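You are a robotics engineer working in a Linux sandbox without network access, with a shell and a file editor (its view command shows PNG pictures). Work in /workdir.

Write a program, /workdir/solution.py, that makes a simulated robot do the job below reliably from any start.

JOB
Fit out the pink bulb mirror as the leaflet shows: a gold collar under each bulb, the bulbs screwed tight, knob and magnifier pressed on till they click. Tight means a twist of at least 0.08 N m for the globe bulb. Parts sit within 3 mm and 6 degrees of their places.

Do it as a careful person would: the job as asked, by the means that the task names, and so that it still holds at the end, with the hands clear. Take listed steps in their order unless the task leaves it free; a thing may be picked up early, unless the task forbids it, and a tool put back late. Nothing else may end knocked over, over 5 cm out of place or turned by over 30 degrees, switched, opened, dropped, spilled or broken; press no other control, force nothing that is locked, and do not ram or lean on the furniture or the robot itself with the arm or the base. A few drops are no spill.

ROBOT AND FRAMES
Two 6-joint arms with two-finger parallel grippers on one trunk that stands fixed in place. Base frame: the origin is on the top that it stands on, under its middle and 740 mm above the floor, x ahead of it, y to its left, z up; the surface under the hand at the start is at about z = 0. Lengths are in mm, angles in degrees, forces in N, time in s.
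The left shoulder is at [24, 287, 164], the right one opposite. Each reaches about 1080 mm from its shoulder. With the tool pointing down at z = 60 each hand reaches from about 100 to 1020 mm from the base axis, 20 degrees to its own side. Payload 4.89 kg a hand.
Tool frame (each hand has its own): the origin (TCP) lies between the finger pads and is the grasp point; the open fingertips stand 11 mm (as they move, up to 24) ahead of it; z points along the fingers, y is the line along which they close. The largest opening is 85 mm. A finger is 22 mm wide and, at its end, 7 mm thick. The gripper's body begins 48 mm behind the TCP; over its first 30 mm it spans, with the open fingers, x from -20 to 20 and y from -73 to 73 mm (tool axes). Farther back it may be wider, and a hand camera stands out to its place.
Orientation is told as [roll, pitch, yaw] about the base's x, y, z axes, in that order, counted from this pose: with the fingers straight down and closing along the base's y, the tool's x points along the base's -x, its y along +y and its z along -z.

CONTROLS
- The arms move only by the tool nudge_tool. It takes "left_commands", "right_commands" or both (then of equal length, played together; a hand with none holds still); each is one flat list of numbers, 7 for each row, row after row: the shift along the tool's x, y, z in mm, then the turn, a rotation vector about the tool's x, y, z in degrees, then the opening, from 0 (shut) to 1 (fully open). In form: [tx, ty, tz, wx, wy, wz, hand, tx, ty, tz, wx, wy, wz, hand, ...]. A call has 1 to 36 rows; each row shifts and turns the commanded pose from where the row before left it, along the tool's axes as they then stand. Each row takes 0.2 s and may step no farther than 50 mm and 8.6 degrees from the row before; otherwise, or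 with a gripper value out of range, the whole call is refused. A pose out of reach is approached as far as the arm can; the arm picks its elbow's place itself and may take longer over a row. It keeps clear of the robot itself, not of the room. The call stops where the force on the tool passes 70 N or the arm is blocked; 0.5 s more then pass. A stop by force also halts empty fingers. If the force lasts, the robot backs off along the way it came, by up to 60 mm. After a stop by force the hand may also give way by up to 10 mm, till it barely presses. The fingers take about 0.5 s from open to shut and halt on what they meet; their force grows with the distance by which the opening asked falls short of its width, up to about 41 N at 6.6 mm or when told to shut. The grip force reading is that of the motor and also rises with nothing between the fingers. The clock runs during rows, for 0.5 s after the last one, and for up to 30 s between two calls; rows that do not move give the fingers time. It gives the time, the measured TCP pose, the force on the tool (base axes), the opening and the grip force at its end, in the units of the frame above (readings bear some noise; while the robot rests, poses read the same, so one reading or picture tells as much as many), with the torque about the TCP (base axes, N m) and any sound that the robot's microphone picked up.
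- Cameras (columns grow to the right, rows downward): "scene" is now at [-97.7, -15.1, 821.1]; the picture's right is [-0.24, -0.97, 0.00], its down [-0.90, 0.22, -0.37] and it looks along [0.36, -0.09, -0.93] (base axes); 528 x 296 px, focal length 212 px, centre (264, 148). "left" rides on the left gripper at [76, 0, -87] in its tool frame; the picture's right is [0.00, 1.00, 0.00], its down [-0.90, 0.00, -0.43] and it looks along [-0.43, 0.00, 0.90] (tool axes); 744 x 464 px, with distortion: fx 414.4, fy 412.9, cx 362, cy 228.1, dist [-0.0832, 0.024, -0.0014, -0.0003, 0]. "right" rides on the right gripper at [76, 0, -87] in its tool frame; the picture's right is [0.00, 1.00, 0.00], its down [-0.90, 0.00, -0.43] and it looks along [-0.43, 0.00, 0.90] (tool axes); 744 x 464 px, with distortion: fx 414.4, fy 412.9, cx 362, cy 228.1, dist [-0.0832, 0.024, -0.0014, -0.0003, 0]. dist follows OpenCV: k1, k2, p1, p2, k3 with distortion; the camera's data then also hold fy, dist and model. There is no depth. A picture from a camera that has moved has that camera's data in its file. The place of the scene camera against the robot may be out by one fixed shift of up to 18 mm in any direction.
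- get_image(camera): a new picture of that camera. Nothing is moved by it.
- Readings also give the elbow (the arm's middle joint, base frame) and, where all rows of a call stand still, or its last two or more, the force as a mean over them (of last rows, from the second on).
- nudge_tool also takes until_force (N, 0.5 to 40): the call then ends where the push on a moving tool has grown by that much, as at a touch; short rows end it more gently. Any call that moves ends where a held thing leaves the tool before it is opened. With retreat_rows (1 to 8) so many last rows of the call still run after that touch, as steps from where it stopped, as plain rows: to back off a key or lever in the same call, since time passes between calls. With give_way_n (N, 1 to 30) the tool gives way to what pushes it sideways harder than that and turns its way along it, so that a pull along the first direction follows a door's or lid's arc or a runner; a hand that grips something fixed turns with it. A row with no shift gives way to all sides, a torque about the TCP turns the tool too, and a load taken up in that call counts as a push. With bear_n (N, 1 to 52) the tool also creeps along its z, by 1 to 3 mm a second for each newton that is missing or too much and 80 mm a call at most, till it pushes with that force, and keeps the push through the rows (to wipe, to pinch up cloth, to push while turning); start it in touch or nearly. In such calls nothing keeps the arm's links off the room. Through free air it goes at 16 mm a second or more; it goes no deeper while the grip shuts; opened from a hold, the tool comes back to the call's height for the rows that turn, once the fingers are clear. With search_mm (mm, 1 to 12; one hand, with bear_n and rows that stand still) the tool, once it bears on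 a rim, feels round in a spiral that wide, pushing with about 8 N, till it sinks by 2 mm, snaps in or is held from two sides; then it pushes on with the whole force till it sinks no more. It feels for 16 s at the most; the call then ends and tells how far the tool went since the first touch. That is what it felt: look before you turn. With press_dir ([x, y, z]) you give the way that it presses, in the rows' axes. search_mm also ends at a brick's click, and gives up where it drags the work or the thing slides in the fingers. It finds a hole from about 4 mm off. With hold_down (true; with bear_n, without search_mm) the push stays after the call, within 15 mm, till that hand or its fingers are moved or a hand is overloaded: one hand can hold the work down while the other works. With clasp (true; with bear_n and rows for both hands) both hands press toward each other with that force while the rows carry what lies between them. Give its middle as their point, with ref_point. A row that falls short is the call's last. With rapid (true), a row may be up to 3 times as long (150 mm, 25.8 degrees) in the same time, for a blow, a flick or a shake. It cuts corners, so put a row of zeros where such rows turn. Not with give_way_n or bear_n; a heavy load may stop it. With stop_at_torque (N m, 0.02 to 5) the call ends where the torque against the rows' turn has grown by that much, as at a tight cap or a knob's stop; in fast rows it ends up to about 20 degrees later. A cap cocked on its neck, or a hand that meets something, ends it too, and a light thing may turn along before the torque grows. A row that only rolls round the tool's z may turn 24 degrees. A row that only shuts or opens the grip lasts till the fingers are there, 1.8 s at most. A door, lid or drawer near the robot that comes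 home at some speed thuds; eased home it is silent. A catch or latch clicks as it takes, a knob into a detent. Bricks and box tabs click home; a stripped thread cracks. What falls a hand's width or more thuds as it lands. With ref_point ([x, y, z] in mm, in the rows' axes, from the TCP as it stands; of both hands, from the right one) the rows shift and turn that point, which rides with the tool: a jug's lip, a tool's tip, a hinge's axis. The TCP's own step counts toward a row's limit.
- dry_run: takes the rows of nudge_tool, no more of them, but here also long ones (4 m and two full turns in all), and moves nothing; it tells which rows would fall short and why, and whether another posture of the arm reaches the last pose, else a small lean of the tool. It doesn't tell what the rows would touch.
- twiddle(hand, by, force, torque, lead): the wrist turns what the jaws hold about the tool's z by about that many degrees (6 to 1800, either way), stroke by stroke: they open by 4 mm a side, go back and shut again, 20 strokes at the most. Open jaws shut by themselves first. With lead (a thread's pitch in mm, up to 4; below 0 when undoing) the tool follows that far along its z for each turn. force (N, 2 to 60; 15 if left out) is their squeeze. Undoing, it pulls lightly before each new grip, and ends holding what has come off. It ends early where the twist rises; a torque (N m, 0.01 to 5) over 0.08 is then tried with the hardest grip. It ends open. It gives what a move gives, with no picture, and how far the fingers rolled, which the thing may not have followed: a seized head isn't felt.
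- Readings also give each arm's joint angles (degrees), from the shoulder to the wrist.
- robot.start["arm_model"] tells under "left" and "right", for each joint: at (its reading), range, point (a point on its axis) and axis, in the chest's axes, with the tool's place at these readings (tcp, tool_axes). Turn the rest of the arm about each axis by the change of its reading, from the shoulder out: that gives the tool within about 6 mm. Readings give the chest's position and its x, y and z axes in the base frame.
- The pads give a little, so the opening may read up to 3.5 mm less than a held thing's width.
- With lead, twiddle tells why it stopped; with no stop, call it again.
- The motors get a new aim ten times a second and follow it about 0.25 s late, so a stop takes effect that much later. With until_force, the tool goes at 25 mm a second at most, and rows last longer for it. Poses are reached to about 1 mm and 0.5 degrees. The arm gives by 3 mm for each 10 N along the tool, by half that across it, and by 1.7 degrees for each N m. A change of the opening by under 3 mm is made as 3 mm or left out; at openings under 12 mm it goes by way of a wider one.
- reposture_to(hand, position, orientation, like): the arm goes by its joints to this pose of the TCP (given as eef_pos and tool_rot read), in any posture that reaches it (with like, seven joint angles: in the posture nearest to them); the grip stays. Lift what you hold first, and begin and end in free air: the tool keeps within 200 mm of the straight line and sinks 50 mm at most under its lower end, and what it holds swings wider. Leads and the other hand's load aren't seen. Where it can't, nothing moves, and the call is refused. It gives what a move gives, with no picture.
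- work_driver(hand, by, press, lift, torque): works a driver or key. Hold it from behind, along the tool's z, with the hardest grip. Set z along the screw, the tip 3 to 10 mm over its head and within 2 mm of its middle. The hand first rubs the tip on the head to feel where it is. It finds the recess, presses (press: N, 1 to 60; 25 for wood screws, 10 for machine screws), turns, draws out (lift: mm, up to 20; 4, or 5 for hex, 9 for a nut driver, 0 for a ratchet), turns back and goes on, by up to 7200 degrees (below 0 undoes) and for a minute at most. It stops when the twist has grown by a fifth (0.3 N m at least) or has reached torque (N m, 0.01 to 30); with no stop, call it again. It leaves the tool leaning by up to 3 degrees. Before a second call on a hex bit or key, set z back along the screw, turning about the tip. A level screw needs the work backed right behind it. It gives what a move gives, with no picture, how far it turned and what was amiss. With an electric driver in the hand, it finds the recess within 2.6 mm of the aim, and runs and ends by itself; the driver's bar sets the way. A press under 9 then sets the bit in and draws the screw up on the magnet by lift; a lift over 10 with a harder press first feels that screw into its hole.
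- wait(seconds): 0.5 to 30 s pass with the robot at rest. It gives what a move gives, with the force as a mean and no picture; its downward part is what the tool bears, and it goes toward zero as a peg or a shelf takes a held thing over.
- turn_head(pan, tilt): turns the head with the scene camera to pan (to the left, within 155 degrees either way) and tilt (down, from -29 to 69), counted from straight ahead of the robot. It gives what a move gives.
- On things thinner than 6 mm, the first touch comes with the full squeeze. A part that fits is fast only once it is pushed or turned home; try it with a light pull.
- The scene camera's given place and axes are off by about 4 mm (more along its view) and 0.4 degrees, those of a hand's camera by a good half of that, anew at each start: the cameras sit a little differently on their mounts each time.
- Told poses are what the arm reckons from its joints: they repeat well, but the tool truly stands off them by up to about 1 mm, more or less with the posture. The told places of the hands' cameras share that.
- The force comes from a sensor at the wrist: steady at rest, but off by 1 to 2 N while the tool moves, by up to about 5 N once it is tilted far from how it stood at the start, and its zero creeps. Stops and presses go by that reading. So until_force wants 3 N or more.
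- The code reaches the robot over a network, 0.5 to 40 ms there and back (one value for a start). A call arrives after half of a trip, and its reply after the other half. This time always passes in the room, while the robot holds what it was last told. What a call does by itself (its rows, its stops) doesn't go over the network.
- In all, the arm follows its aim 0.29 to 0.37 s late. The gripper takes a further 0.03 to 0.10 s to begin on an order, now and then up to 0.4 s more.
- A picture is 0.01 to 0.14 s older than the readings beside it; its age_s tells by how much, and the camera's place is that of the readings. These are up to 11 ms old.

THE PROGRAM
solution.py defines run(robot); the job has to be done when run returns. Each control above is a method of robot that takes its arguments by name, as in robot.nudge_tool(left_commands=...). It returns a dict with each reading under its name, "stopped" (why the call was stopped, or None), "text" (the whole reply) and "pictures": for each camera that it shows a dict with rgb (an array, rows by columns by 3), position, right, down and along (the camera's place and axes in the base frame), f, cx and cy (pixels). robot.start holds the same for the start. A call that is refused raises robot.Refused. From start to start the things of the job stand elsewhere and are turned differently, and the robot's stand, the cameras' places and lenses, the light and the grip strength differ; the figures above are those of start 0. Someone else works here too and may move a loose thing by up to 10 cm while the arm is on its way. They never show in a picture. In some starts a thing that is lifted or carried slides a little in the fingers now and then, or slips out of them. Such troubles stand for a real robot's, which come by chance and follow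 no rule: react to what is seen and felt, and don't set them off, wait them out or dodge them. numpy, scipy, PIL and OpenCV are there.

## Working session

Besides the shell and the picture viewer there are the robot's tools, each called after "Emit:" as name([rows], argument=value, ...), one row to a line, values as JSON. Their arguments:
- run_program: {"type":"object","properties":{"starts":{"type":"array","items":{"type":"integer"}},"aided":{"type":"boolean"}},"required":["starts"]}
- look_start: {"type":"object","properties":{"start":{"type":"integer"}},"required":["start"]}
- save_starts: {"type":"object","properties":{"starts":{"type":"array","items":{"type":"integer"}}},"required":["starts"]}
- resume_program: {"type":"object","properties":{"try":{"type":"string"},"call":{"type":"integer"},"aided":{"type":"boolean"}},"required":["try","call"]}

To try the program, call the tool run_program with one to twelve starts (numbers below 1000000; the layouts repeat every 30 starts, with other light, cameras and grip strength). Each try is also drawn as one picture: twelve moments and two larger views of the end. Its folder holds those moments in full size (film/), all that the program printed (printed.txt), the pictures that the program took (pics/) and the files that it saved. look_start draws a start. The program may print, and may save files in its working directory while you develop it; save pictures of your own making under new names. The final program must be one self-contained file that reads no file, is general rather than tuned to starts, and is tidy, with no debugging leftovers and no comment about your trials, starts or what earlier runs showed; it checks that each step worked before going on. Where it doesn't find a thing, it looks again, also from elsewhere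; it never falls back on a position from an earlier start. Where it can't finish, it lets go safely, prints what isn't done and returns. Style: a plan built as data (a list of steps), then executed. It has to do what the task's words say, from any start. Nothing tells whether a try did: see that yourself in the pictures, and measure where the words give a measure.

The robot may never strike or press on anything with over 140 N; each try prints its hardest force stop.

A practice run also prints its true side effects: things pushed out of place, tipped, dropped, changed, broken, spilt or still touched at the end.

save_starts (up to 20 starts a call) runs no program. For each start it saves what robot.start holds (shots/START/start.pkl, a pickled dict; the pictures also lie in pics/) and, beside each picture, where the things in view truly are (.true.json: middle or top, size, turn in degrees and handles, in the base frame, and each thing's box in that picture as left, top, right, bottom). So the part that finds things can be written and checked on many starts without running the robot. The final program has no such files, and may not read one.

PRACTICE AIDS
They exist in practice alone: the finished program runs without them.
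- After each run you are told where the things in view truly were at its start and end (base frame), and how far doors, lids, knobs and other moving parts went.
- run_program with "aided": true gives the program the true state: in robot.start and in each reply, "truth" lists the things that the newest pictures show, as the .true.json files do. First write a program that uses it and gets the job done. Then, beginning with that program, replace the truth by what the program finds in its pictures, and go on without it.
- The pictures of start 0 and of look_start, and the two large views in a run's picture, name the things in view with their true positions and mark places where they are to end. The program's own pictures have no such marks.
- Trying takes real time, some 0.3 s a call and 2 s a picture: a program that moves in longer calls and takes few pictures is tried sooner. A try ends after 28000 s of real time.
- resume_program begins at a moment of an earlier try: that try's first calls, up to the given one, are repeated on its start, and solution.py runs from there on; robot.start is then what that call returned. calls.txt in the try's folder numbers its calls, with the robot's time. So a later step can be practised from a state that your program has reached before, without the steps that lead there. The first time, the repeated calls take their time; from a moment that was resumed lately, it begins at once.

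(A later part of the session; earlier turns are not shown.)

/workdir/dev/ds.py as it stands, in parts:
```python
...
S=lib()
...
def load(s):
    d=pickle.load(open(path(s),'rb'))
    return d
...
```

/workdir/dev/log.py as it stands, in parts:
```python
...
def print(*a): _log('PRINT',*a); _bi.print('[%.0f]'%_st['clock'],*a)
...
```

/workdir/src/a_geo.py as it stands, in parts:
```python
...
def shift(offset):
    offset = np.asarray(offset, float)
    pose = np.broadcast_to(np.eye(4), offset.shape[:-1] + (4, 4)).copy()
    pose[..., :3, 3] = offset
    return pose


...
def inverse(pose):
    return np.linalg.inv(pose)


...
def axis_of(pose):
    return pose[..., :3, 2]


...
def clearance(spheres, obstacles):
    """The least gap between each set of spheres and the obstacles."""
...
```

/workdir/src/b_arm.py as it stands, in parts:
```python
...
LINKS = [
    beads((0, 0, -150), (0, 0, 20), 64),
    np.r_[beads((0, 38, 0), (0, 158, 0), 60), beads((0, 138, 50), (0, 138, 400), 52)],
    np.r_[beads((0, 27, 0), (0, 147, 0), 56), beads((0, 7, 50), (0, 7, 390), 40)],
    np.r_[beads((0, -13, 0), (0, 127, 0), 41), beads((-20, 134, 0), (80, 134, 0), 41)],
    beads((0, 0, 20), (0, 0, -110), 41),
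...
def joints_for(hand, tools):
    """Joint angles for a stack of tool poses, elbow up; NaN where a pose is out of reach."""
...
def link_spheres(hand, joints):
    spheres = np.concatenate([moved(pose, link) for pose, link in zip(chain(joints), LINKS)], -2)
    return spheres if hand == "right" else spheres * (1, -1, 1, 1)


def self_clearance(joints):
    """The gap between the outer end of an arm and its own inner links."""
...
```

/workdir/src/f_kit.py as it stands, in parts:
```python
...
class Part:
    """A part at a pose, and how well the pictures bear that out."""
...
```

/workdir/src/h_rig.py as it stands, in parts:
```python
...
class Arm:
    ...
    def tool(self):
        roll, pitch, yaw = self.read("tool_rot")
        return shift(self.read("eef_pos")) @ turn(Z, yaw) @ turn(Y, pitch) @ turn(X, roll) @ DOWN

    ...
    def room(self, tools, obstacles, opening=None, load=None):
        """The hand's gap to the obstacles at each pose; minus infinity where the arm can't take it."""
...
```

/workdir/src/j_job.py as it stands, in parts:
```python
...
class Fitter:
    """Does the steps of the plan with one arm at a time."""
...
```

```bash
cd /workdir && cat src/j_job.py dev/log.py build.sh dev/lg.sh
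```

```text
# ------------------------------------------------------------------------------------------------
# The job
# ------------------------------------------------------------------------------------------------

START_HEIGHT, SURVEY_DISTANCE = 400, 450
SURVEY_SPOTS = np.array([(300, 0, 0), (300, 300, 0), (540, 300, 0), (540, -300, 0), (260, -300, 0), (90, -200, 0), (90, 150, 0)])
SURVEY_SHIFTS = np.array([(0, 0, 0), (0, 0, 0), (70, -90, 0), (70, 90, 0)])
TOUCH, PRESS_FORCES = 5, (32, 45)
PITCH, TIGHT, GRIP_OVER_GLOBE, TWIDDLE_SWEEP = 2.8, 0.2, 8, 50
POLE_ROOM, FARTHEST_SLIDE = 58, 34
TRIES, LOOKS = 8, 8


class Fitter:
    """Does the steps of the plan with one arm at a time."""

    def __init__(self, robot):
        self.robot, self.bench = robot, Bench()
        self.arms = {hand: Arm(robot, hand) for hand in OTHER}
        self.arm = self.arms["left"]
        self.searches = 0

    # Getting about

    @property
    def obstacles(self):
        return self.bench.obstacles(self.arm.hand)

    def look_at(self, spot, distance, **options):
        return self.arm.look_at(spot, distance, self.obstacles, **options)

    def start(self):
        for arm, joints in ((self.arms[OTHER[self.arm.hand]], STOWED), (self.arm, READY)):
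            arm.rise(max(1, START_HEIGHT - origin(arm.tool)[2]))
            arm.follow(arm.swing(arm.joints, joints))

    def stand_clear(self):
        self.arm.travel(tool_at(self.arm.hand, READY)[None], self.obstacles)

    def use(self, hand):
        """Stow the working arm and bring out the other, if that is the one asked for."""
        if hand != self.arm.hand:
            self.stand_clear()
            self.arm.follow(self.arm.swing(self.arm.joints, STOWED))
            self.arm = self.arms[hand]
            self.arm.follow(self.arm.swing(self.arm.joints, READY))
        if not self.arm.calibrated:
            self.calibrate()

    # Looking

    def overlook(self):
        """Pictures of the whole table, each time from other places."""
        side = (1, 1 if self.arm.hand == "left" else -1, 1)
        views = []
        for spot in SURVEY_SPOTS * side + SURVEY_SHIFTS[self.searches % len(SURVEY_SHIFTS)]:
            earlier = [view for view in self.bench.overviews if length((view.eye - spot)[:2]) < 130]
            with suppress(Unreachable):
                views.append(self.look_at(spot, SURVEY_DISTANCE, unlike=earlier))
        if not views:
            raise Trouble("the table can't be looked over")
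        self.searches += 1
        self.bench.overviews = views
        return views

    def get_bearings(self):
        """Find the frame, the leaflet, the rack and the loose parts."""
        views = self.overlook()
        frame = hunt(FRAME, shift((300, 0, 0)), views[:1], (135, 180, 180))
        if frame.support < FAIR_SUPPORT:
            frame = hunt(FRAME, shift((300, 0, 0)), views, (180, 270, 180))
        leaflet = hunt(LEAFLET, shift((510, 0, 0)), views, (90, 225, 14.4))
        if min(frame.support, leaflet.support) < POOR_SUPPORT:
            raise Trouble("the mirror frame and its leaflet aren't both seen")
        self.bench.frame = self.bench.first_frame = frame.pose
        self.bench.leaflet = leaflet.pose
        self.locate_rack(views)
        self.calibrate()
        for view in views:
            view.remount(self.arm.mount)
        self.bench.leaflet = fit(LEAFLET, leaflet.pose, views, (5, 5, 0, 0, 0, 3)).pose
        self.locate_rack(views)
        self.bench.find(views)
        self.bench.note_clutter(self.arm.hand)

    def calibrate(self):
        """Find how the hand camera sits on its mount, from views of the frame from far and near."""
        bench, views = self.bench, []
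        pose, blockers = bench.frame, [part.solid for part in bench.mounted_parts()]
        for spots, distance in (([np.zeros(3)] * 3, 330), ([origin(where) for where in SOCKETS[::2]], 210)):
            earlier = len(views)
            for spot in spots:
                views.append(self.look_at(place(pose, spot + SOCKET_TOP * Z), distance, unlike=views[earlier:]))
            result = fit(FRAME, pose, views, (5, 5, 0, 0, 0, 3), (10, 8, 6, 4, 3, 2, 1.5, 1.5), blockers,
                         mount_slack=(5, 5, 5, 0.5, 0.5, 0.5))
            if result.support < FAIR_SUPPORT:
                self.hunt_frame()
                raise Trouble("the frame isn't where it was seen")
            pose, self.arm.mount = result.pose, inverse(views[0].told) @ views[0].camera
        bench.frame, self.arm.calibrated = pose, True

    def locate_rack(self, views):
        """The rack is only something to keep clear of, so the job goes on if there is none."""
        bench, result = self.bench, Fit(None, 0.0, 0.0)
        if bench.rack is not None:
            result = fit(RACK, bench.rack, views, (5, 5, 0, 0, 0, 3))
        for side in (-1, 1):
            if result.support < FAIR_SUPPORT:
                hunted = hunt(RACK, shift((330, 250 * side, 0)), views, (135, 180, 90))
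                result = max(result, hunted, key=lambda one: one.support)
        if result.support > LEAST_SUPPORT:
            bench.rack = result.pose

    def hunt_frame(self):
        """Find the frame again after it has been moved."""
        views = []
        for _ in range(2):
            views.append(self.look_at(origin(self.bench.frame), SURVEY_DISTANCE, unlike=views))
        result = hunt(FRAME, self.bench.frame, views, (126, 126, 54))
        if result.support > POOR_SUPPORT:
            self.bench.frame = result.pose

    def locate_frame(self, views):
        """The frame slides easily, so it is measured anew wherever its place matters."""
        parts = self.bench.mounted_parts() + self.bench.loose
        if self.arm.held:
            parts.append(Part(self.arm.held.kind, self.arm.tool @ self.arm.held.pose))
        result = refit(FRAME, self.bench.frame, views, (4, 4, 0, 0, 0, 2), (6, 6, 0, 0, 0, 0), [part.solid for part in parts])
        if result.support < FAIR_SUPPORT:
            self.hunt_frame()
            raise Trouble("the frame isn't where it was last seen")
        self.bench.frame = result.pose

    def survey(self):
        views = self.overlook()
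        self.locate_frame(views)
        self.locate_rack(views)
        self.bench.find(views)
        self.bench.note_clutter(self.arm.hand)

    def search(self, kind):
        """Look the table over, with either arm in turn, till a part of this kind is seen."""
        for turn_number in range(len(SURVEY_SHIFTS)):
            if any(part.kind is kind for part in self.bench.loose):
                return
            if turn_number:
                self.use(OTHER[self.arm.hand])
            self.survey()
        if not any(part.kind is kind for part in self.bench.loose):
            raise Trouble(f"no {kind.name} is seen")

    def inspect(self, part):
        """Look closely at where a part was seen; gives it as it lies now, or None if it isn't there."""
        views = []
        for distance in (250, 200):
            views.append(self.look_at(part.middle, distance, slant=26, unlike=views))
        self.bench.loose.remove(part)
        found = [other for other in self.bench.find(views, around=(part.middle, 130))
                 if other.kind is part.kind and length((other.middle - part.middle)[:2]) < 40]
        nearest = min(found, key=lambda other: length(other.middle - part.middle), default=None)
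        if nearest and nearest.support < FAIR_SUPPORT:
            self.bench.loose.remove(nearest)
            return None
        return nearest

    def confirm(self, step, view, highest):
        """Make sure that a step's part is on its site, and no higher than this."""
        bench, expected = self.bench, self.bench.mounted[step]
        self.locate_frame([view])
        del bench.mounted[step]
        shape = GLOBE_SHAPE if step.kind is BULB else step.kind.shape
        result = refit(shape, bench.on_site(step, expected), [view], (1, 1, 4, 0, 0, 0), (0, 0, 10, 0, 0, 0), bench.supports())
        aside, height = length(origin(result.pose)[:2] - origin(bench.on_site(step, 0))[:2]), origin(result.pose)[2]
        if result.support < FAIR_SUPPORT or aside > 7 or height < step.home - 3:
            raise Lost(f"the {step.kind.name} isn't seen on its site")
        bench.mounted[step] = height
        if height > highest:
            raise Trouble(f"the {step.kind.name} stands {height - step.home:.1f} mm too high")

    def make_room(self):
        """Slide the frame a little if a socket is so near the head's pole that the fingers can't turn there."""
        arm, bench = self.arm, self.bench
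        x, y = grid(*[np.arange(-FARTHEST_SLIDE, FARTHEST_SLIDE + 1, 2)] * 2)
        poses = shift(np.c_[x, y, 0 * x][np.hypot(x, y) <= FARTHEST_SLIDE]) @ bench.first_frame
        room = clearance(moved(poses, np.array([(*origin(socket)[:2], 95, 0) for socket in SOCKETS])), HEAD_POLE)
        rim = oblong((-150, -135), (150, 135), 15, 12)[0]
        gaps = clearance(moved(poses, np.c_[rim, 0 * rim[:, 0]]), bench.beside_frame())
        ways = origin(poses) - origin(bench.frame)
        way = ways[np.argmin(length(ways) + 10 * np.maximum(0, POLE_ROOM - room) + 4 * np.maximum(0, 10 - gaps))]
        if length(way) < 8 or room[np.argmin(length(ways))] > POLE_ROOM - 5:
            return
        handles = [place(bench.frame, origin(socket)) for socket in SOCKETS]
        handle = max(handles, key=lambda spot: abs((spot - origin(bench.frame)) @ unit(way)) + 0.5 * spot[0])
        arm.grip(42)
        self.over(handle + (FRAME_TOP + 5 + fingertip(26)) * Z, 42)
        before = bench.frame
        self.locate_frame([arm.look()])
        self.come_down(place(bench.frame @ inverse(before), handle) + (FRAME_TOP + 5 + fingertip(26)) * Z)
        arm.grip(0)
        arm.feel(shift(way) @ arm.tool, 25)
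        self.let_go()
        bench.frame = shift(way) @ bench.frame
        self.hunt_frame()

    # Fetching a part

    def choose(self, kind, fresh):
        """The part to take next, the hand and the way; the last two are None if there is no way to any."""
        parts = sorted((part for part in self.bench.loose if part.kind is kind),
                       key=lambda part: (part is not fresh, -part.support))
        for way in BULB_WAYS if kind is BULB else FLAT_WAYS:
            for hand, part in product((self.arm.hand, OTHER[self.arm.hand]), parts):
                if len(usable_grasps(way, part, self.arms[hand], self.bench).tools):
                    return part, hand, way
        return parts[-1], None, None

    def pick(self, kind):
        fresh = None
        for _ in range(LOOKS):
            self.search(kind)
            part, hand, way = self.choose(kind, fresh)
            if part is fresh and hand == self.arm.hand:
                return self.take(part, way)
            if part is fresh and hand is None:
                break
            self.use(hand or ("left" if part.middle[1] < 0 else "right"))
            fresh = self.inspect(part)
        raise Trouble(f"no {kind.name} is found that there is room to take")

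    def take(self, part, way):
        arm, bench = self.arm, self.bench
        grasps = usable_grasps(way, part, arm, bench)
        arm.grip(grasps.width + 2 * way[1])
        goal = grasps.tools[arm.travel(shift(40 * Z) @ grasps.tools, self.obstacles, grasps.costs, grasps.tools)]
        seen = fit(part.kind.shape, part.pose, [arm.look()], (1.5, 1.5, 0, 0, 0, 0), blockers=bench.blockers())
        if seen.support < LEAST_SUPPORT:
            raise Trouble(f"the {part.kind.name} is no longer where it was")
        goal = shift(origin(seen.pose) - origin(part.pose)) @ goal
        arm.settle(shift(30 * Z) @ goal)
        bench.missed_grasps.append(goal)
        if arm.feel(goal, TOUCH):
            raise Trouble(f"the fingers touched something on the way to the {part.kind.name}")
        arm.grip(0)
        if not -3.5 < arm.opening - grasps.width < 1.5:
            raise Trouble(f"the fingers shut to {arm.opening:.1f} mm on the {part.kind.name}, not to {grasps.width:.0f} mm")
        bench.missed_grasps.pop()
        bench.loose.remove(part)
        arm.held, arm.heard = Part(part.kind, inverse(arm.tool) @ seen.pose), ""
        arm.rise(40)

    def let_go(self):
        arm = self.arm
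        arm.grip(min(arm.opening + 12, FULL_OPENING))
        arm.held = None
        arm.rise(45)
        arm.grip(FULL_OPENING)

    def lay_down(self):
        """Lay the held part on a free spot of the table, from where it is easy to take."""
        arm, held = self.arm, self.arm.held
        lying = shift((15, 0, GLOBE)) @ BULB_LYING if held.kind is BULB else np.eye(4)
        spun = lying @ turn(Z, np.arange(0, 360, 5))
        lying = spun[np.argmin(axis_of(spun @ inverse(held.pose))[:, 2].round(3))]
        poses, things = turn(Z, np.arange(0, 360, 20)) @ lying, self.bench.things(arm.hand)
        next_grasp = upright(0, 0) if held.kind is not BULB else inverse(lying) @ shift(origin(lying)) @ upright(0, 36)
        for spot in self.bench.free_spots(arm.hand, origin(arm.tool))[:60]:
            tools = arm.raised(shift(spot) @ poses @ inverse(held.pose), 0)
            gaps = np.minimum(arm.room(tools, things, min(arm.opening + 12, FULL_OPENING)),
                              arm.room(shift(spot) @ poses @ next_grasp, things, 2 * held.kind.shape.radius + 14, NOTHING))
            if gaps.max() > 15:
                costs = np.where(gaps > 15, 10 * np.maximum(0, 40 - gaps), np.inf)
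                goal = tools[arm.travel(shift(20 * Z) @ tools, self.obstacles, costs, tools)]
                arm.feel(shift(-2 * Z) @ goal, TOUCH)
                self.bench.loose.append(Part(held.kind, arm.tool @ held.pose))
                return self.let_go()
        raise Trouble(f"there is no free spot for the {held.kind.name}")

    # Setting it on its site

    def placings(self, step, poses):
        """The tool poses that put the held part at these poses, or as near as the fingertips allow, and their costs."""
        arm, things = self.arm, self.bench.things(self.arm.hand)
        tools = arm.raised(poses @ inverse(arm.held.pose), FRAME_TOP)
        gaps = [arm.room(shift(lift * Z) @ tools, things, arm.opening + 12, NOTHING) for lift in (4, 20, 40)]
        usable = (np.min(gaps, 0) > 3) & (origin(tools @ arm.held.pose)[:, 2] - step.rest < step.depth - 3)
        if step.kind is BULB:
            usable &= -axis_of(arm.held.pose)[0] > 0.15
        return tools, np.where(usable, 20 * np.maximum(0, 25 - np.min(gaps[1:], 0)), np.inf)

    def aim(self, step):
        """Look at the part in the fingers and at its peg; gives the tool's goal, or None if this hold won't do."""
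        arm, bench = self.arm, self.bench
        for _ in range(2):
            tools, costs = self.placings(step, bench.on_site(step, step.rest) @ turn(Z, np.arange(0, 360, 10)))
            if not np.isfinite(costs).any():
                break
            lift, aside = (30, 0) if step.kind is BULB else (55, 35)
            sightings = shift(lift * Z) @ np.r_[tools @ shift(-aside * X), shift(lift * Z) @ tools]
            arm.travel(sightings, self.obstacles, np.r_[costs, costs + 400], np.r_[tools, tools])
            view = arm.look()
            held = fit_held(arm.held, view)
            if held.support < FAIR_SUPPORT:
                continue
            arm.held = held
            self.locate_frame([view])
            peg = fit(step.peg, bench.on_site(step, 0), [view], (0.3, 0.3, 0, 0, 0, 0), (2, 1.5), bench.supports())
            pose = levelled(arm.tool @ held.pose, Z, origin(peg.pose) + step.rest * Z)
            (goal,), (cost,) = self.placings(step, pose[None])
            if np.isfinite(cost):
                return goal
        return None

    def set_on(self, step):
        arm, goal = self.arm, self.aim(step)
        if goal is None:
            return self.lay_down()
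        over_peg = shift((step.depth + 5 + step.rest - origin(goal @ arm.held.pose)[2]) * Z) @ goal
        arm.move(shift(12 * Z) @ over_peg)
        arm.settle(over_peg)
        touched = arm.feel(shift(-4 * Z) @ goal, TOUCH)
        if touched and (origin(arm.tool) - origin(goal))[2] > 2.5 and arm.opening > 10:
            arm.press(10, search_mm=5)
        short = (origin(arm.tool) - origin(goal))[2]
        if short > 2.5 or arm.opening < 10 or (step.kind is BULB and not touched):
            raise Trouble(f"the {step.kind.name} didn't go onto its site: the hand ended {short:.1f} mm over its goal")
        self.bench.mounted[step] = step.rest
        return self.let_go()

    # Making it fast

    def over(self, spot, opening, sweep=(0,)):
        """Bring the tool, pointing down, over a spot, turned so that it has most room to come down and roll there."""
        tools = shift(spot) @ upright(np.arange(0, 360, 10.0))
        others = [distance for distance in self.obstacles if distance(spot - fingertip(opening) * Z) > 8]
        gaps = np.array([self.arm.room(tools @ turn(Z, angle), others, opening) for angle in sweep])
        needed = gaps[np.abs(sweep) <= TWIDDLE_SWEEP].min(0)
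        costs = np.where(needed > 3, 20 * np.clip(25 - gaps, 0, 30).mean(0) + 40 * np.maximum(0, 15 - needed), np.inf)
        self.arm.travel(shift(50 * Z) @ tools, self.obstacles, costs, tools)

    def come_down(self, spot):
        goal = levelled(self.arm.tool, -Z, spot)
        self.arm.settle(shift(35 * Z) @ goal)
        if self.arm.feel(goal, TOUCH):
            raise Trouble("the fingers touched something on their way down")

    def check_seat(self, step):
        self.confirm(step, self.look_at(origin(self.bench.on_site(step, step.home + 10)), 170, slant=26), step.home + 2.5)

    def press_home(self, step):
        """Press on the part with the shut fingertips till it clicks."""
        arm, bench, reach = self.arm, self.bench, step.kind.shape.top + fingertip(0)
        self.over(origin(bench.on_site(step, step.rest + reach)), 0)
        self.confirm(step, arm.look(), step.rest + step.depth)
        arm.grip(0)
        arm.settle(levelled(arm.tool, -Z, origin(bench.on_site(step, bench.mounted[step] + reach + 4))))
        for force in PRESS_FORCES:
            arm.press(force)
            if "snap" in arm.heard:
                break
        arm.rise(65)
        arm.grip(FULL_OPENING)
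        self.confirm(step, arm.look(), step.home + (2.5 if "snap" in arm.heard else 0.6))

    def screw_tight(self, step):
        arm, bench, opening = self.arm, self.bench, 2 * GLOBE + 16
        self.over(origin(bench.on_site(step, step.home + GRIP_OVER_GLOBE)), opening, np.arange(-100, 101, 12.5))
        self.confirm(step, arm.look(), step.rest + 6)
        arm.grip(opening)
        self.come_down(origin(bench.on_site(step, bench.mounted[step] + GRIP_OVER_GLOBE)))
        tight = arm.screw(1500, TIGHT, PITCH)
        arm.rise(55)
        arm.grip(FULL_OPENING)
        self.confirm(step, arm.look(), step.home + 2.5)
        if not tight:
            raise Trouble("the bulb isn't tight yet")

    # The steps as a whole

    def back_off(self):
        """Get the hand clear after a trouble; tells whether a part has left the fingers."""
        arm = self.arm
        dropped = arm.held is not None and arm.opening < 8
        if arm.held and not dropped:
            arm.move(arm.raised(arm.tool, TRAVEL_FLOOR))
        elif origin(arm.tool)[2] < 150:
            self.let_go()
        else:
            arm.held = None
            arm.grip(FULL_OPENING)
        return dropped

    def attempt(self, name, action):
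        """Try an action till it works, looking the table over whenever a part has gone astray."""
        astray = False
        for _ in range(TRIES):
            try:
                if astray:
                    self.survey()
                astray = False
                return action()
            except (Trouble, self.robot.Refused) as trouble:
                print(f"{name}: {trouble}")
                astray |= isinstance(trouble, Lost)
                with suppress(Trouble, self.robot.Refused):
                    astray |= self.back_off()
        raise Trouble(f"{name}: given up")

    def carry_out(self, step):
        for _ in range(4):
            if step in self.bench.mounted:
                return step.fasten(self, step)
            if not self.arm.held:
                self.pick(step.kind)
            self.set_on(step)
        raise Trouble(f"the {step.kind.name} can't be held so that it goes onto its site")

    def finish(self):
        with suppress(Trouble, self.robot.Refused):
            if self.arm.held:
                self.lay_down()
        with suppress(Trouble, self.robot.Refused):
            self.stand_clear()


@dataclass(frozen=True, eq=False)
class Step:
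    """A part to go on a peg at a site of the frame. Its origin comes to rest at one height and ends home at another."""
    name: str
    kind: Kind
    site: np.ndarray
    peg: Turned
    rest: float
    home: float
    fasten: Callable

    @property
    def depth(self):
        """How far part and peg overlap at rest."""
        return self.peg.top - self.rest - self.kind.shape.profile[:, 1].min()


PLAN = [
    *(Step(f"collar {number}", COLLAR, socket, SOCKET_SHAPE, 28, 28, Fitter.check_seat) for number, socket in enumerate(SOCKETS, 1)),
    Step("knob", KNOB, SHAFT, SHAFT_SHAPE, 32.3, 31, Fitter.press_home),
    Step("magnifier", MAGNIFIER, STUD, STUD_SHAPE, 32.3, 31, Fitter.press_home),
    *(Step(f"bulb {number}", BULB, socket, SOCKET_SHAPE, 93.5, 85, Fitter.screw_tight) for number, socket in enumerate(SOCKETS, 1)),
]


def run(robot):
    fitter, undone = Fitter(robot), list(PLAN)
    try:
        fitter.start()
        fitter.attempt("first look", fitter.get_bearings)
        fitter.attempt("making room", fitter.make_room)
        while undone:
            fitter.attempt(undone[0].name, partial(fitter.carry_out, undone[0]))
            undone.pop(0)
    except (Trouble, robot.Refused) as trouble:
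        print(trouble)
    fitter.finish()
    print("Not done: " + ", ".join(step.name for step in undone) if undone else "The mirror is fitted out.")
import pickle as _pk, time as _tm, sys as _sys, builtins as _bi, traceback as _tb
_L=open('log.txt','w',buffering=1); _st=dict(clock=0,n=0,truth=[],calls=0)
def _log(*a): _bi.print('[%4d %6.1f p%d]'%(_st['calls'],_st['clock'],_st['n']),*a,file=_L)
def print(*a): _log('PRINT',*a); _bi.print('[%.0f]'%_st['clock'],*a)
np.set_printoptions(precision=1,suppress=True,linewidth=200)
class _R:
    def __init__(s,r): s.r=r; s.start=r.start; s.Refused=r.Refused
    def __getattr__(s,n):
        f=getattr(s.r,n)
        def g(**k):
            o=f(**k); _st['calls']+=1
            if isinstance(o,dict):
                _st['clock']=o.get('clock',_st['clock']) or _st['clock']
                if n=='get_image': _st['truth']=o.get('truth',[])
                h='left' if 'left_commands' in k or k.get('hand')=='left' else 'right'
                extra={a:b for a,b in o.items() if not a.startswith(('left','right','chest','head','clock','text','stopped','pictures','truth','arm_model','stops so far','every row'))}
                if n=='dry_run':
                    if extra: _log('   dry',str(extra)[:170])
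                elif n!='get_image' and (o.get('stopped') or extra or len(k)>1):
                    _log('  ',n,h,{a:b for a,b in k.items() if 'commands' not in a and a not in('press_dir','hand')},o[h+'_eef_pos'],'F',o[h+'_contact_force'],'op',o[h+'_opening'],(o.get('stopped') or '')[:50],extra or '')
            return o
        return g
def _look(self):
    p=dict(self.robot.get_image(camera=self.hand)['pictures'][self.hand]); v=View(p,self.tool,self.opening,self.mount)
    _st['n']+=1; v.n=_st['n']; p['rgb']=cv2.imencode('.png',p['rgb'])[1]
    _pk.dump(dict(tag='',hand=self.hand,tool=self.tool,opening=self.opening,picture=p,truth=_st['truth'],mount=self.mount,held=self.held and (self.held.kind.name,self.held.pose),bench=_dump()),open('v%03d.pkl'%v.n,'wb'))
    return v
Arm.look=_look
def _dump():
    b=_st['f'].bench
    return dict(frame=b.frame,rack=b.rack,leaflet=b.leaflet,loose=[(p.kind.name,p.pose,p.support) for p in b.loose],mounted={s.name:h for s,h in b.mounted.items()},clutter=b.clutter)
_N={'collar':'bulb collar','knob':'dimmer knob','magnifier':'round magnifier','bulb':'globe bulb'}
def _err(kind,pose):
    c=place(pose,(0,0,{'bulb':-16.5,'knob':9.7}.get(kind.name,7)))
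    ts=[t for t in _st['truth'] if t['name']==_N[kind.name]]
    if not ts: return ''
    t=min(ts,key=lambda t:length(c-t['centre'])); return 'err %s tilt %.0f/%s'%(c-t['centre'],angle_between(axis_of(pose),Z),t.get('tilt'))
def _s(x):
    if isinstance(x,Part): return '%s@%s/%.2f'%(x.kind.name,x.middle.round(),x.support)
    if isinstance(x,(Step,Kind)): return x.name
    if isinstance(x,(tuple,list)): return '('+' '.join(_s(y) for y in x)+')'
    if isinstance(x,View): return 'v%d'%x.n
    if callable(x): return getattr(x,'__name__','f')
    return str(x)
def _wrap(cls,name,after=None):
    f=getattr(cls,name)
    def g(self,*a,**k):
        t=_tm.process_time(); _log(name,*[_s(x) for x in a])
        r=f(self,*a,**k)
        if r is not None or after: _log(' ->',name,_s(r) if r is not None else '',after(self,r,*a) if after else '','cpu %.1f'%(_tm.process_time()-t))
        return r
    g.__name__=name; setattr(cls,name,g)
_wrap(Fitter,'use'); _wrap(Fitter,'make_room',lambda s,r:'%s -> %s'%(origin(s.bench.first_frame),origin(s.bench.frame))); _wrap(Fitter,'take',lambda s,r,*a:'op %.1f axis %s'%(s.arm.opening,axis_of(s.arm.held.pose)*10)); _wrap(Fitter,'lay_down'); _wrap(Fitter,'set_on'); _wrap(Fitter,'choose'); _wrap(Fitter,'back_off'); _wrap(Fitter,'hunt_frame')
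_wrap(Fitter,'inspect',lambda s,r,*a:_err(r.kind,r.pose) if r else 'GONE')
for _n in('get_bearings','survey'): _wrap(Fitter,_n,lambda s,r:_s(s.bench.loose)+' rack %s leaflet %s'%(s.bench.rack is not None and origin(s.bench.rack),origin(s.bench.leaflet)))
_wrap(Fitter,'calibrate',lambda s,r:'%s %s'%(origin(s.arm.mount),turn_vector(s.arm.mount)))
_wrap(Fitter,'confirm',lambda s,r,st,*a:'h %.1f %s'%(s.bench.mounted[st],_err(st.kind,s.bench.on_site(st,s.bench.mounted[st]))))
_refit=refit
def refit(shape,pose,views,*a,**k):
    r=_refit(shape,pose,views,*a,**k); _log('     refit','FRAME' if shape is FRAME else 'part',origin(r.pose)-origin(pose),'s %.2f n %d'%(r.support,r.points)); return r
_fh=fit_held
def fit_held(part,view):
    r=_fh(part,view); _log('   held',origin(r.pose),'moved',origin(r.pose)-origin(part.pose),'%.1f deg'%angle_between(axis_of(r.pose),axis_of(part.pose)),'s %.2f'%r.support,_err(r.kind,view.tool@r.pose)); return r
_init=Fitter.__init__
def _i(self,robot): _init(self,robot); _st['f']=self
Fitter.__init__=_i
_run=run
def run(robot):
    t=_tm.time()
    try: _run(_R(robot))
    except Exception: _log(_tb.format_exc()); _bi.print('CRASH',_tb.format_exc()[-300:])
    _log('END real %.0f cpu %.0f'%(_tm.time()-t,_tm.process_time()))
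#!/bin/bash
# ./build.sh [-o out] [extra files]: concatenate src/* (+ extras) into solution.py
cd /workdir
out=solution.py
if [ "$1" = "-o" ]; then out=$2; shift 2; fi
python3 - "$out" src/*.py "$@" <<'P'
import sys
open(sys.argv[1],'w').write("\n\n\n".join(open(f).read().strip("\n") for f in sys.argv[2:])+"\n")
P
python3 -m py_compile $out && wc -l $out
#!/bin/bash
# lg.sh run pattern before after
cut -c1-${W:-200} runs/$1/log.txt | grep -v -E "^.{18,22}choose|refit FRAME.* s 0.[6-9]|refit part.* s 0.[6-9]|use (left|right)" | grep -m${M:-1} -B${3:-10} -A${4:-3} -E "$2"
```

```bash
cd /workdir && for r in 015_start0 015_start12 015_start23 015_start5; do echo == $r; M=1 W=170 dev/lg.sh $r "no clear way" 9 3; ls runs/$r/*.pkl | tail -1; done; cat dev/ds.py; ls runs/015_start5; tail -5 runs/015_start5/calls.txt | cut -c1-300
```

```text
== 015_start0
[ 558 1151.1 p113]  -> choose (bulb@[ 212. -416.   22.]/0.81 left (by_the_globe_anyhow 5 3))  cpu 2.2
[ 558 1151.1 p113] inspect bulb@[ 212. -416.   22.]/0.81
[ 565 1171.6 p115]  -> inspect bulb@[ 212. -416.   22.]/0.80 err [-0.2 -0.1 -0.2] tilt 73/72 cpu 0.8
[ 565 1171.6 p115]  -> choose (bulb@[ 212. -416.   22.]/0.80 left (by_the_globe_anyhow 5 3))  cpu 1.4
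[ 565 1171.6 p115] take bulb@[ 212. -416.   22.]/0.80 (by_the_globe_anyhow 5 3)
[ 575 1182.2 p116]    nudge_tool left {'until_force': 5} [216.1, -415.7, 31.8] F [0.8, -0.3, 0.3] op 55.1  
[ 577 1185.5 p116]  -> take  op 44.4 axis [-10.   -0.    0.9] cpu 0.3
[ 577 1185.5 p116] set_on bulb 5
[ 577 1185.5 p116] lay_down
[ 578 1185.5 p116] PRINT bulb 5: the left hand finds no clear way
[ 578 1185.5 p116] back_off
[ 579 1186.8 p116]  -> back_off False  cpu 0.0
[ 579 1186.8 p116] set_on bulb 5
runs/015_start0/v116.pkl
== 015_start12
[ 440  887.7 p83]    held [ 0.2  0.5 17.1] moved [0.8 1.1 0.5] 3.0 deg s 0.43 err [-0.5 -1.3  0.8] tilt 3/1
[ 440  887.7 p83] lay_down
[ 443  898.8 p83]    nudge_tool left {'until_force': 5} [144.1, 202.0, 38.0] F [1.6, 2.3, 0.3] op 43.9 stopped in row 13 (left hand): the force on the to 
[ 446  902.7 p83] inspect bulb@[140. 200.  22.]/1.00
[ 452  908.9 p85]  -> inspect bulb@[137. 202.  23.]/0.84 err [ 0.3 -0.2  0.5] tilt 72/72 cpu 0.7
[ 452  908.9 p85] take bulb@[137. 202.  23.]/0.84 (by_the_globe 7 4)
[ 458  919.2 p86]    nudge_tool left {'until_force': 5} [141.3, 203.7, 30.8] F [2.0, 2.0, 0.5] op 59.2  
[ 460  922.2 p86]  -> take  op 43.9 axis [-7.   0.  -7.2] cpu 0.4
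[ 460  922.2 p86] set_on bulb 4
[ 460  922.2 p86] PRINT bulb 4: the left hand finds no clear way
[ 460  922.2 p86] back_off
[ 461  929.8 p86]  -> back_off False  cpu 0.0
[ 461  929.8 p86] set_on bulb 4
runs/015_start12/v086.pkl
== 015_start23
[  78  148.2 p20] take collar@[484. 117.   8.]/0.84 (by_the_rim 7 4)
[  85  159.7 p21]    nudge_tool left {'until_force': 5} [483.4, 116.3, 23.7] F [0.1, -0.6, 0.3] op 58.5  
[  87  162.2 p21]  -> take  op 42.8 axis [  0.  -0. -10.] cpu 0.5
[  87  162.2 p21] set_on collar 2
[  90  165.5 p22]    held [ 0.3  0.6 24.2] moved [-0.2  0.6  0.5] 0.2 deg s 0.76 err [ 0.1 -0.6 -0.7] tilt 0/0
[  95  174.2 p22]    nudge_tool left {'until_force': 5} [389.4, -191.1, 51.9] F [0.6, -0.6, 1.0] op 42.8 stopped in row 18 (left hand): the force on the to 
[ 101  179.6 p23] confirm collar 2 v23 30.5
[ 101  179.6 p23]  -> confirm  h 27.8 err [-0.5 -0.8 -0.2] tilt 0/0 cpu 0.1
[ 101  179.6 p23] inspect collar@[318. 152.   8.]/0.79
[ 104  183.1 p24] PRINT collar 3: the left hand finds no clear way
[ 104  183.1 p24] back_off
[ 107  187.0 p24]  -> back_off False  cpu 0.0
[ 107  187.0 p24] inspect collar@[318. 152.   8.]/0.79
runs/015_start23/v024.pkl
== 015_start5
[ 232  333.2 p48]    held [-0.5 -0.  22.7] moved [-0.2 -0.3  0.1] 0.3 deg s 0.85 err [-0.3 -0.2  0.4] tilt 0/0
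[ 235  337.3 p48]    nudge_tool left {'until_force': 5} [363.3, -122.2, 59.4] F [-0.6, 0.8, -0.4] op 51.6 stopped in row 6 (left hand): the force on the too 
[ 236  343.1 p48]    nudge_tool left {'bear_n': 10, 'search_mm': 5} [362.7, -121.4, 55.1] F [0.1, 0.4, 1.7] op 51.6 stopped in row 12 (left hand): it sank and bears a {'t
[ 242  348.3 p49] confirm magnifier v49 39.0
[ 242  348.3 p49]  -> confirm  h 32.3 err [ 1.1 -0.9  0.3] tilt 0/0 cpu 0.1
[ 245  354.3 p49]    nudge_tool left {'bear_n': 32} [363.2, -122.2, 68.8] F [-5.6, 7.5, 30.7] op 0.0  {'heard': 'snap'}
[ 248  357.4 p50] confirm magnifier v50 33.5
[ 248  357.4 p50]  -> confirm  h 31.3 err [ 0.9 -0.6  0.3] tilt 0/0 cpu 0.1
[ 248  357.4 p50] inspect bulb@[ 324. -465.   25.]/0.86
[ 251  363.5 p51] PRINT bulb 1: the left hand finds no clear way
[ 251  363.5 p51] back_off
[ 252  364.9 p51]  -> back_off False  cpu 0.0
[ 252  364.9 p51] inspect bulb@[ 324. -465.   25.]/0.86
runs/015_start5/v051.pkl
import pickle,glob,cv2,numpy as np,sys
sys.path.insert(0,'/workdir')
np.set_printoptions(precision=2,suppress=True,linewidth=200)
def lib():
    import types
    m=types.ModuleType('sol'); sys.modules['sol']=m
    for f in sorted(glob.glob('/workdir/src/*.py')): exec(compile(open(f).read(),f,'exec'),m.__dict__)
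    return m
S=lib()
def path(s): return sorted(glob.glob(f'/workdir/runs/*_start{s}/data.pkl'))[-1]
STARTS=[0,3,5,10,11,12,13,18,21,22,23,27,28,29]
def load(s):
    d=pickle.load(open(path(s),'rb'))
    return d
def view(e,mount=None):
    p=dict(e['picture']); p['rgb']=cv2.imdecode(p['rgb'],1)
    v=S.View(p,e['tool'],e['opening'],np.eye(4) if mount is None else mount); v.raw=p['rgb']; v.tag=e['tag']; v.hand=e['hand']
    return v
def tile(ims,cols,out,sc=1,labels=None):
    ims=[np.ascontiguousarray(np.clip(i,0,255).astype(np.uint8)) for i in ims]
    ims=[cv2.cvtColor(i,cv2.COLOR_GRAY2RGB) if i.ndim==2 else i for i in ims]
    if sc!=1: ims=[cv2.resize(i,None,fx=sc,fy=sc,interpolation=cv2.INTER_CUBIC if sc>1 else cv2.INTER_AREA) for i in ims]
    if labels:
        for i,l in zip(ims,labels): cv2.putText(i,str(l),(3,13),0,0.45,(0,255,255),1)
    H=max(i.shape[0] for i in ims);W=max(i.shape[1] for i in ims)
    ims=[cv2.copyMakeBorder(i,0,H-i.shape[0],0,W-i.shape[1],0) for i in ims]
    while len(ims)%cols: ims.append(ims[0]*0)
    cv2.imwrite(out,np.vstack([np.hstack(ims[i:i+cols]) for i in range(0,len(ims),cols)])[:,:,::-1])
calls.txt
film
film.png
log.txt
pics
printed.txt
solution.py
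v001.pkl
v002.pkl
v003.pkl
v004.pkl
v005.pkl
v006.pkl
v007.pkl
v008.pkl
v009.pkl
v010.pkl
v011.pkl
v012.pkl
v013.pkl
v014.pkl
v015.pkl
v016.pkl
v017.pkl
v018.pkl
v019.pkl
v020.pkl
v021.pkl
v022.pkl
v023.pkl
v024.pkl
v025.pkl
v026.pkl
v027.pkl
v028.pkl
v029.pkl
v030.pkl
v031.pkl
v032.pkl
v033.pkl
v034.pkl
v035.pkl
v036.pkl
v037.pkl
v038.pkl
v039.pkl
v040.pkl
v041.pkl
v042.pkl
v043.pkl
v044.pkl
v045.pkl
v046.pkl
v047.pkl
v048.pkl
v049.pkl
v050.pkl
v051.pkl
255 369.3 s nudge_tool
256 370.9 s nudge_tool
257 372.4 s nudge_tool
258 373.9 s nudge_tool
259 375.5 s nudge_tool
```

```bash
cd /workdir && cat > dev/st.py <<'E'
"""rebuild a Fitter from a vNNN.pkl"""
from ds import *
class Dummy:
    start={}
    class Refused(Exception): pass
    def dry_run(s,**k): return {}
def setpose(arm,tool,opening):
    h=arm.hand
    ypr=S.Rotation.from_matrix((tool@S.inverse(S.DOWN))[:3,:3]).as_euler('ZYX',degrees=True)
    j=S.joints_for(h,tool[None])[0]
    arm.readings={h+'_tool_rot':ypr[::-1],h+'_eef_pos':tool[:3,3].copy(),h+'_opening':opening,h+'_joint angles':np.insert(j,2,0)}
def state(run,n):
    e=pickle.load(open(f'/workdir/runs/{run}/v{n:03d}.pkl','rb'))
    f=S.Fitter(Dummy()); f.arm=f.arms[e['hand']]; b=f.bench; d=e['bench']
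    K={k.name:k for k in S.KINDS}
    b.frame=b.first_frame=d['frame']; b.rack=d['rack']; b.leaflet=d['leaflet']; b.clutter=d['clutter']
    b.loose=[S.Part(K[a],p,s) for a,p,s in d['loose']]
    b.mounted={s:d['mounted'][s.name] for s in S.PLAN if s.name in d['mounted']}
    setpose(f.arm,e['tool'],e['opening']); f.arm.mount=e['mount']
    if e['held']: f.arm.held=S.Part(K[e['held'][0]],e['held'][1])
    return f,e
E
cd dev && cat > d1.py <<'E'
from st import *
for run,n,up in (('015_start0',116,0),('015_start12',86,0),('015_start23',24,0),('015_start5',51,0)):
    f,e=state(run,n); a=f.arm
    print(run,a.tool[:3,3],S.axis_of(a.tool),'joints',a.joints)
    for dz in (0,20,50,100,200):
        t=(S.shift(dz*S.Z)@a.tool)[None]; j=S.joints_for(a.hand,t)
        ok=not np.isnan(j).any()
        print('  ',dz,j[0],a.room(t,f.obstacles), ok and S.self_clearance(j), ok and S.clearance(S.link_spheres(a.hand,j)[:,len(S.LINKS[0]):],f.obstacles))
E
OMP_NUM_THREADS=1 python3 d1.py; cd ..; M=3 W=220 dev/lg.sh 015_start0 "dry" 0 0;  M=3 W=220 dev/lg.sh 015_start12 "dry" 0 0
```

```text
015_start0 [ 215.2 -415.4   71. ] [-0.38 -0.05 -0.92] joints [ 64.32  58.94  42.27  94.16  68.65 -97.78]
   0 [ 64.32  58.94  42.27  94.16  68.65 -97.78] [13.98] [77.36] [74.54]
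   20 [ 64.32  58.23  40.68  91.85  68.65 -97.78] [29.9] [77.37] [74.79]
   50 [ 64.32  57.44  37.77  88.16  68.65 -97.78] [59.25] [77.38] [75.08]
   100 [ 64.32  57.08  31.14  81.17  68.65 -97.78] [67.26] [77.4] [75.23]
   200 [nan nan nan nan nan nan] [-inf] False False
015_start12 [141.  202.9  71.7] [-0.44 -0.16 -0.88] joints [ 12.69 -27.69 150.72  98.93  75.64  34.32]
   0 [ 12.69 -27.69 150.72  98.93  75.64  34.32] [17.49] [43.32] [103.9]
   20 [ 12.69 -30.39 148.38  93.89  75.64  34.32] [34.3] [36.07] [103.9]
   50 [ 12.69 -33.45 144.68  87.14  75.64  34.32] [-inf] [24.38] [103.9]
   100 [ 12.69 -36.5  138.13  77.53  75.64  34.32] [-inf] [21.35] [103.9]
   200 [ 12.69 -37.71 123.85  62.04  75.64  34.32] [210.39] [71.34] [103.9]
015_start23 [350.8 143.4 145.1] [-0.01 -0.   -1.  ] joints [nan nan nan nan nan nan]
   0 [nan nan nan nan nan nan] [-inf] False False
   20 [nan nan nan nan nan nan] [-inf] False False
   50 [nan nan nan nan nan nan] [-inf] False False
   100 [nan nan nan nan nan nan] [-inf] False False
   200 [nan nan nan nan nan nan] [-inf] False False
015_start5 [ 316.3 -433.8  164.1] [ 0.   -0.01 -1.  ] joints [nan nan nan nan nan nan]
   0 [nan nan nan nan nan nan] [-inf] False False
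   20 [nan nan nan nan nan nan] [-inf] False False
   50 [nan nan nan nan nan nan] [-inf] False False
   100 [nan nan nan nan nan nan] [-inf] False False
   200 [nan nan nan nan nan nan] [-inf] False False
```

```bash
cd /workdir && grep -h twiddle runs/015_start*/log.txt | cut -c1-260; python3 - <<'E'
import pickle
d=pickle.load(open('/workdir/shots/0/start.pkl','rb'))
m=d['arm_model']['left']
for k,v in m.items():
    print(k, v if k!='joints' else [(j['at'],j['range']) for j in v])
E
grep -h -i -A3 "twiddle\|strokes" runs/009_start0/printed.txt | cut -c1-300 | head -30
```

```text
[ 345  592.2 p71]    twiddle right {'by': 1500, 'force': 15, 'torque': 0.2, 'lead': 2.8} [382.6, -24.8, 95.1] F [-0.6, -0.4, 0.2] op 64.0 the twist at the wrist rose to the torque asked fo {'fingers rolled': 1069.0, 'strokes': 8}
[ 406  766.5 p82]    twiddle right {'by': 1500, 'force': 15, 'torque': 0.2, 'lead': 2.8} [339.0, -143.7, 93.4] F [-0.8, -1.0, 0.7] op 64.0 the twist at the wrist rose to the torque asked fo {'fingers rolled': 1069.0, 'strokes': 8}
[ 460  922.6 p91]    twiddle right {'by': 1500, 'force': 15, 'torque': 0.2, 'lead': 2.8} [339.9, 92.3, 96.2] F [-1.0, -1.1, 0.6] op 64.4 the twist at the wrist rose to the torque asked fo {'fingers rolled': 1049.0, 'strokes': 8}
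[ 518 1085.0 p101]    twiddle right {'by': 1500, 'force': 15, 'torque': 0.2, 'lead': 2.8} [234.1, -143.1, 94.6] F [-0.5, -0.8, 0.3] op 64.0 the twist at the wrist rose to the torque asked fo {'fingers rolled': 1069.0, 'strokes': 8}
[ 301  505.2 p59]    twiddle left {'by': 1500, 'force': 15, 'torque': 0.2, 'lead': 2.8} [234.5, -147.2, 95.9] F [0.1, 0.4, -0.7] op 64.3  {'fingers rolled': 980.0, 'strokes': 6}
[ 312  544.5 p61]    twiddle left {'by': 1500, 'force': 15, 'torque': 0.2, 'lead': 2.8} [235.2, -147.9, 93.6] F [0.5, 0.8, 0.1] op 65.2 the twist at the wrist rose to the torque asked fo {'fingers rolled': 94.0, 'strokes': 3}
[ 346  656.1 p67]    twiddle left {'by': 1500, 'force': 15, 'torque': 0.2, 'lead': 2.8} [120.8, -94.7, 96.6] F [-0.1, 1.3, 0.7] op 64.3  {'fingers rolled': 990.0, 'strokes': 7}
[ 359  697.6 p69]    twiddle left {'by': 1500, 'force': 15, 'torque': 0.2, 'lead': 2.8} [121.5, -93.9, 94.7] F [-0.1, 1.2, 0.0] op 64.3 the twist at the wrist rose to the torque asked fo {'fingers rolled': 61.0, 'strokes': 3}
[ 396  816.3 p75]    twiddle left {'by': 1500, 'force': 15, 'torque': 0.2, 'lead': 2.8} [357.0, -117.1, 95.6] F [-0.2, 0.7, 0.0] op 64.3  {'fingers rolled': 990.0, 'strokes': 7}
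[ 409  857.1 p77]    twiddle left {'by': 1500, 'force': 15, 'torque': 0.2, 'lead': 2.8} [356.8, -116.9, 93.8] F [-0.2, 1.0, 0.0] op 64.3 the twist at the wrist rose to the torque asked fo {'fingers rolled': 90.0, 'strokes': 4}
at [15.16, 5.84, 0.0, 88.56, 94.43, 89.99, 15.17]
range [[-170.0, 170.0], [-95.0, 112.0], [0.0, 0.0], [2.0, 164.0], [-66.0, 273.0], [-170.0, 170.0], [-175.0, 175.0]]
point [[60.0, 420.0, 0.0], [23.9, 286.8, 0.0], [23.9, 286.8, 0.0], [99.9, 401.9, 422.8], [477.1, 299.7, 392.8], [443.9, 177.1, 392.8], [540.5, 150.9, 292.8]]
axis [[0.0, 0.0, -1.0], [0.2616, 0.9652, 0.0], [0.0, 0.0, 0.0], [0.2616, 0.9652, 0.0], [-0.2616, -0.9652, 0.0], [0.9652, -0.2616, 0.0004], [-0.0004, 0.0003, 1.0]]
slides [False, False, False, False, False, False, False]
tcp [540.5, 150.9, 150.8]
tool_axes [[-1.0, -0.0001, -0.0004], [-0.0001, 1.0, -0.0003], [0.0004, -0.0003, -1.0]]
TW0.12 right t 204.5 [338.0, -144.6, 95.6] [-0.1, -0.1, -1.0] F [0.2, -0.3, 0.3] T [0.03, 0.04, 0.01] op 64.4 0.0 stop the twist at the wrist rose to the torque asked for {'fingers rolled': 1.0, 'strokes': 2} []
pic None 0.8
   TRUTH [([279.0, -26.0, 26.0], -90.0, 0), ([338.0, -145.0, 68.0], 111.0, 0)]
TW0.16 right t 217.4 [337.8, -144.7, 96.3] [-0.2, -0.2, -7.1] F [0.1, -0.8, 0.7] T [0.12, 0.03, 0.0] op 64.0 0.0 stop the twist at the wrist rose to the torque asked for {'fingers rolled': 1.0, 'strokes': 2} []
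pic None 0.7
   TRUTH [([279.0, -26.0, 26.0], -90.0, 0), ([338.0, -145.0, 68.0], 111.0, 0)]
TW0.2 right t 230.6 [337.4, -144.8, 97.2] [-0.2, -0.2, -12.1] F [0.5, -1.1, 0.8] T [0.16, 0.08, 0.01] op 64.4 0.0 stop the twist at the wrist rose to the torque asked for {'fingers rolled': 0.0, 'strokes': 2} []
pic None 0.7
   TRUTH [([279.0, -26.0, 26.0], -91.0, 0), ([338.0, -145.0, 68.0], 111.0, 0)]
TW0.3 right t 243.5 [337.1, -145.0, 97.5] [-0.2, -0.3, -17.3] F [-0.2, -0.7, 0.6] T [0.11, -0.02, 0.0] op 64.0 0.1 stop the twist at the wrist rose to the torque asked for {'fingers rolled': 1.0, 'strokes': 2} []
pic None 0.7
   TRUTH [([279.0, -26.0, 26.0], -91.0, 0), ([337.0, -145.0, 68.0], 112.0, 0)]
TW0.45 right t 256.3 [336.6, -144.8, 98.4] [-0.2, -0.3, -26.0] F [-0.1, -0.2, 0.6] T [0.03, -0.01, 0.01] op 64.4 0.1 stop the twist at the wrist rose to the torque asked for {'fingers rolled': 6.0, 'strokes': 2} []
pic None 0.6
   TRUTH [([279.0, -27.0, 26.0], -91.0, 0), ([337.0, -145.0, 68.0], 113.0, 0)]
TW0.7 right t 269.2 [336.3, -144.5, 98.9] [-0.1, -0.4, -39.2] F [-0.4, -0.2, 0.8] T [0.04, -0.06, 0.0] op 64.4 0.0 stop the twist at the wrist rose to the torque asked for {'fingers rolled': 12.0, 'strokes': 2} []
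pic None 0.6
   TRUTH [([279.0, -27.0, 26.0], -91.0, 0), ([337.0, -145.0, 68.0], 112.0, 0)]
0.5s right t 271.0 [337.7, -145.0, 249.9] [0.3, 0.0, 0.0] F [0.4, -0.6, 0.4] T [0.1, 0.06, -0.01] op 64.4 0.0 stop  {} []
```

```bash
cd /workdir && grep -n twiddle runs/015_start0/calls.txt | head -3; grep -h "TW" runs/009_start0/printed.txt | cut -c1-250 | head -8; cp solution.py /tmp/solution_dev.py; cat > solution.py <<'E'
def run(robot):
    r=robot.start
    print(r['right_tool_rot'], r['right_joint angles'][-1], r['clock'])
    for by in (30,60,90,120,170,250):
        r=robot.twiddle(hand='right',by=by,force=15,torque=0.2,lead=2.8)
        print(by, r['clock'], r['right_eef_pos'], r['right_tool_rot'], r['right_joint angles'][-1], r.get('strokes'), r.get('fingers rolled'), r['stopped'], r['right_opening'])
    print(r['text'][:600])
E
```

```text
345:345 592.2 s twiddle
406:406 766.5 s twiddle
460:460 922.6 s twiddle
TW0.12 right t 204.5 [338.0, -144.6, 95.6] [-0.1, -0.1, -1.0] F [0.2, -0.3, 0.3] T [0.03, 0.04, 0.01] op 64.4 0.0 stop the twist at the wrist rose to the torque asked for {'fingers rolled': 1.0, 'strokes': 2} []
TW0.16 right t 217.4 [337.8, -144.7, 96.3] [-0.2, -0.2, -7.1] F [0.1, -0.8, 0.7] T [0.12, 0.03, 0.0] op 64.0 0.0 stop the twist at the wrist rose to the torque asked for {'fingers rolled': 1.0, 'strokes': 2} []
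TW0.2 right t 230.6 [337.4, -144.8, 97.2] [-0.2, -0.2, -12.1] F [0.5, -1.1, 0.8] T [0.16, 0.08, 0.01] op 64.4 0.0 stop the twist at the wrist rose to the torque asked for {'fingers rolled': 0.0, 'strokes': 2} []
TW0.3 right t 243.5 [337.1, -145.0, 97.5] [-0.2, -0.3, -17.3] F [-0.2, -0.7, 0.6] T [0.11, -0.02, 0.0] op 64.0 0.1 stop the twist at the wrist rose to the torque asked for {'fingers rolled': 1.0, 'strokes': 2} []
TW0.45 right t 256.3 [336.6, -144.8, 98.4] [-0.2, -0.3, -26.0] F [-0.1, -0.2, 0.6] T [0.03, -0.01, 0.01] op 64.4 0.1 stop the twist at the wrist rose to the torque asked for {'fingers rolled': 6.0, 'strokes': 2} []
TW0.7 right t 269.2 [336.3, -144.5, 98.9] [-0.1, -0.4, -39.2] F [-0.4, -0.2, 0.8] T [0.04, -0.06, 0.0] op 64.4 0.0 stop the twist at the wrist rose to the torque asked for {'fingers rolled': 12.0, 'strokes': 2} []
```

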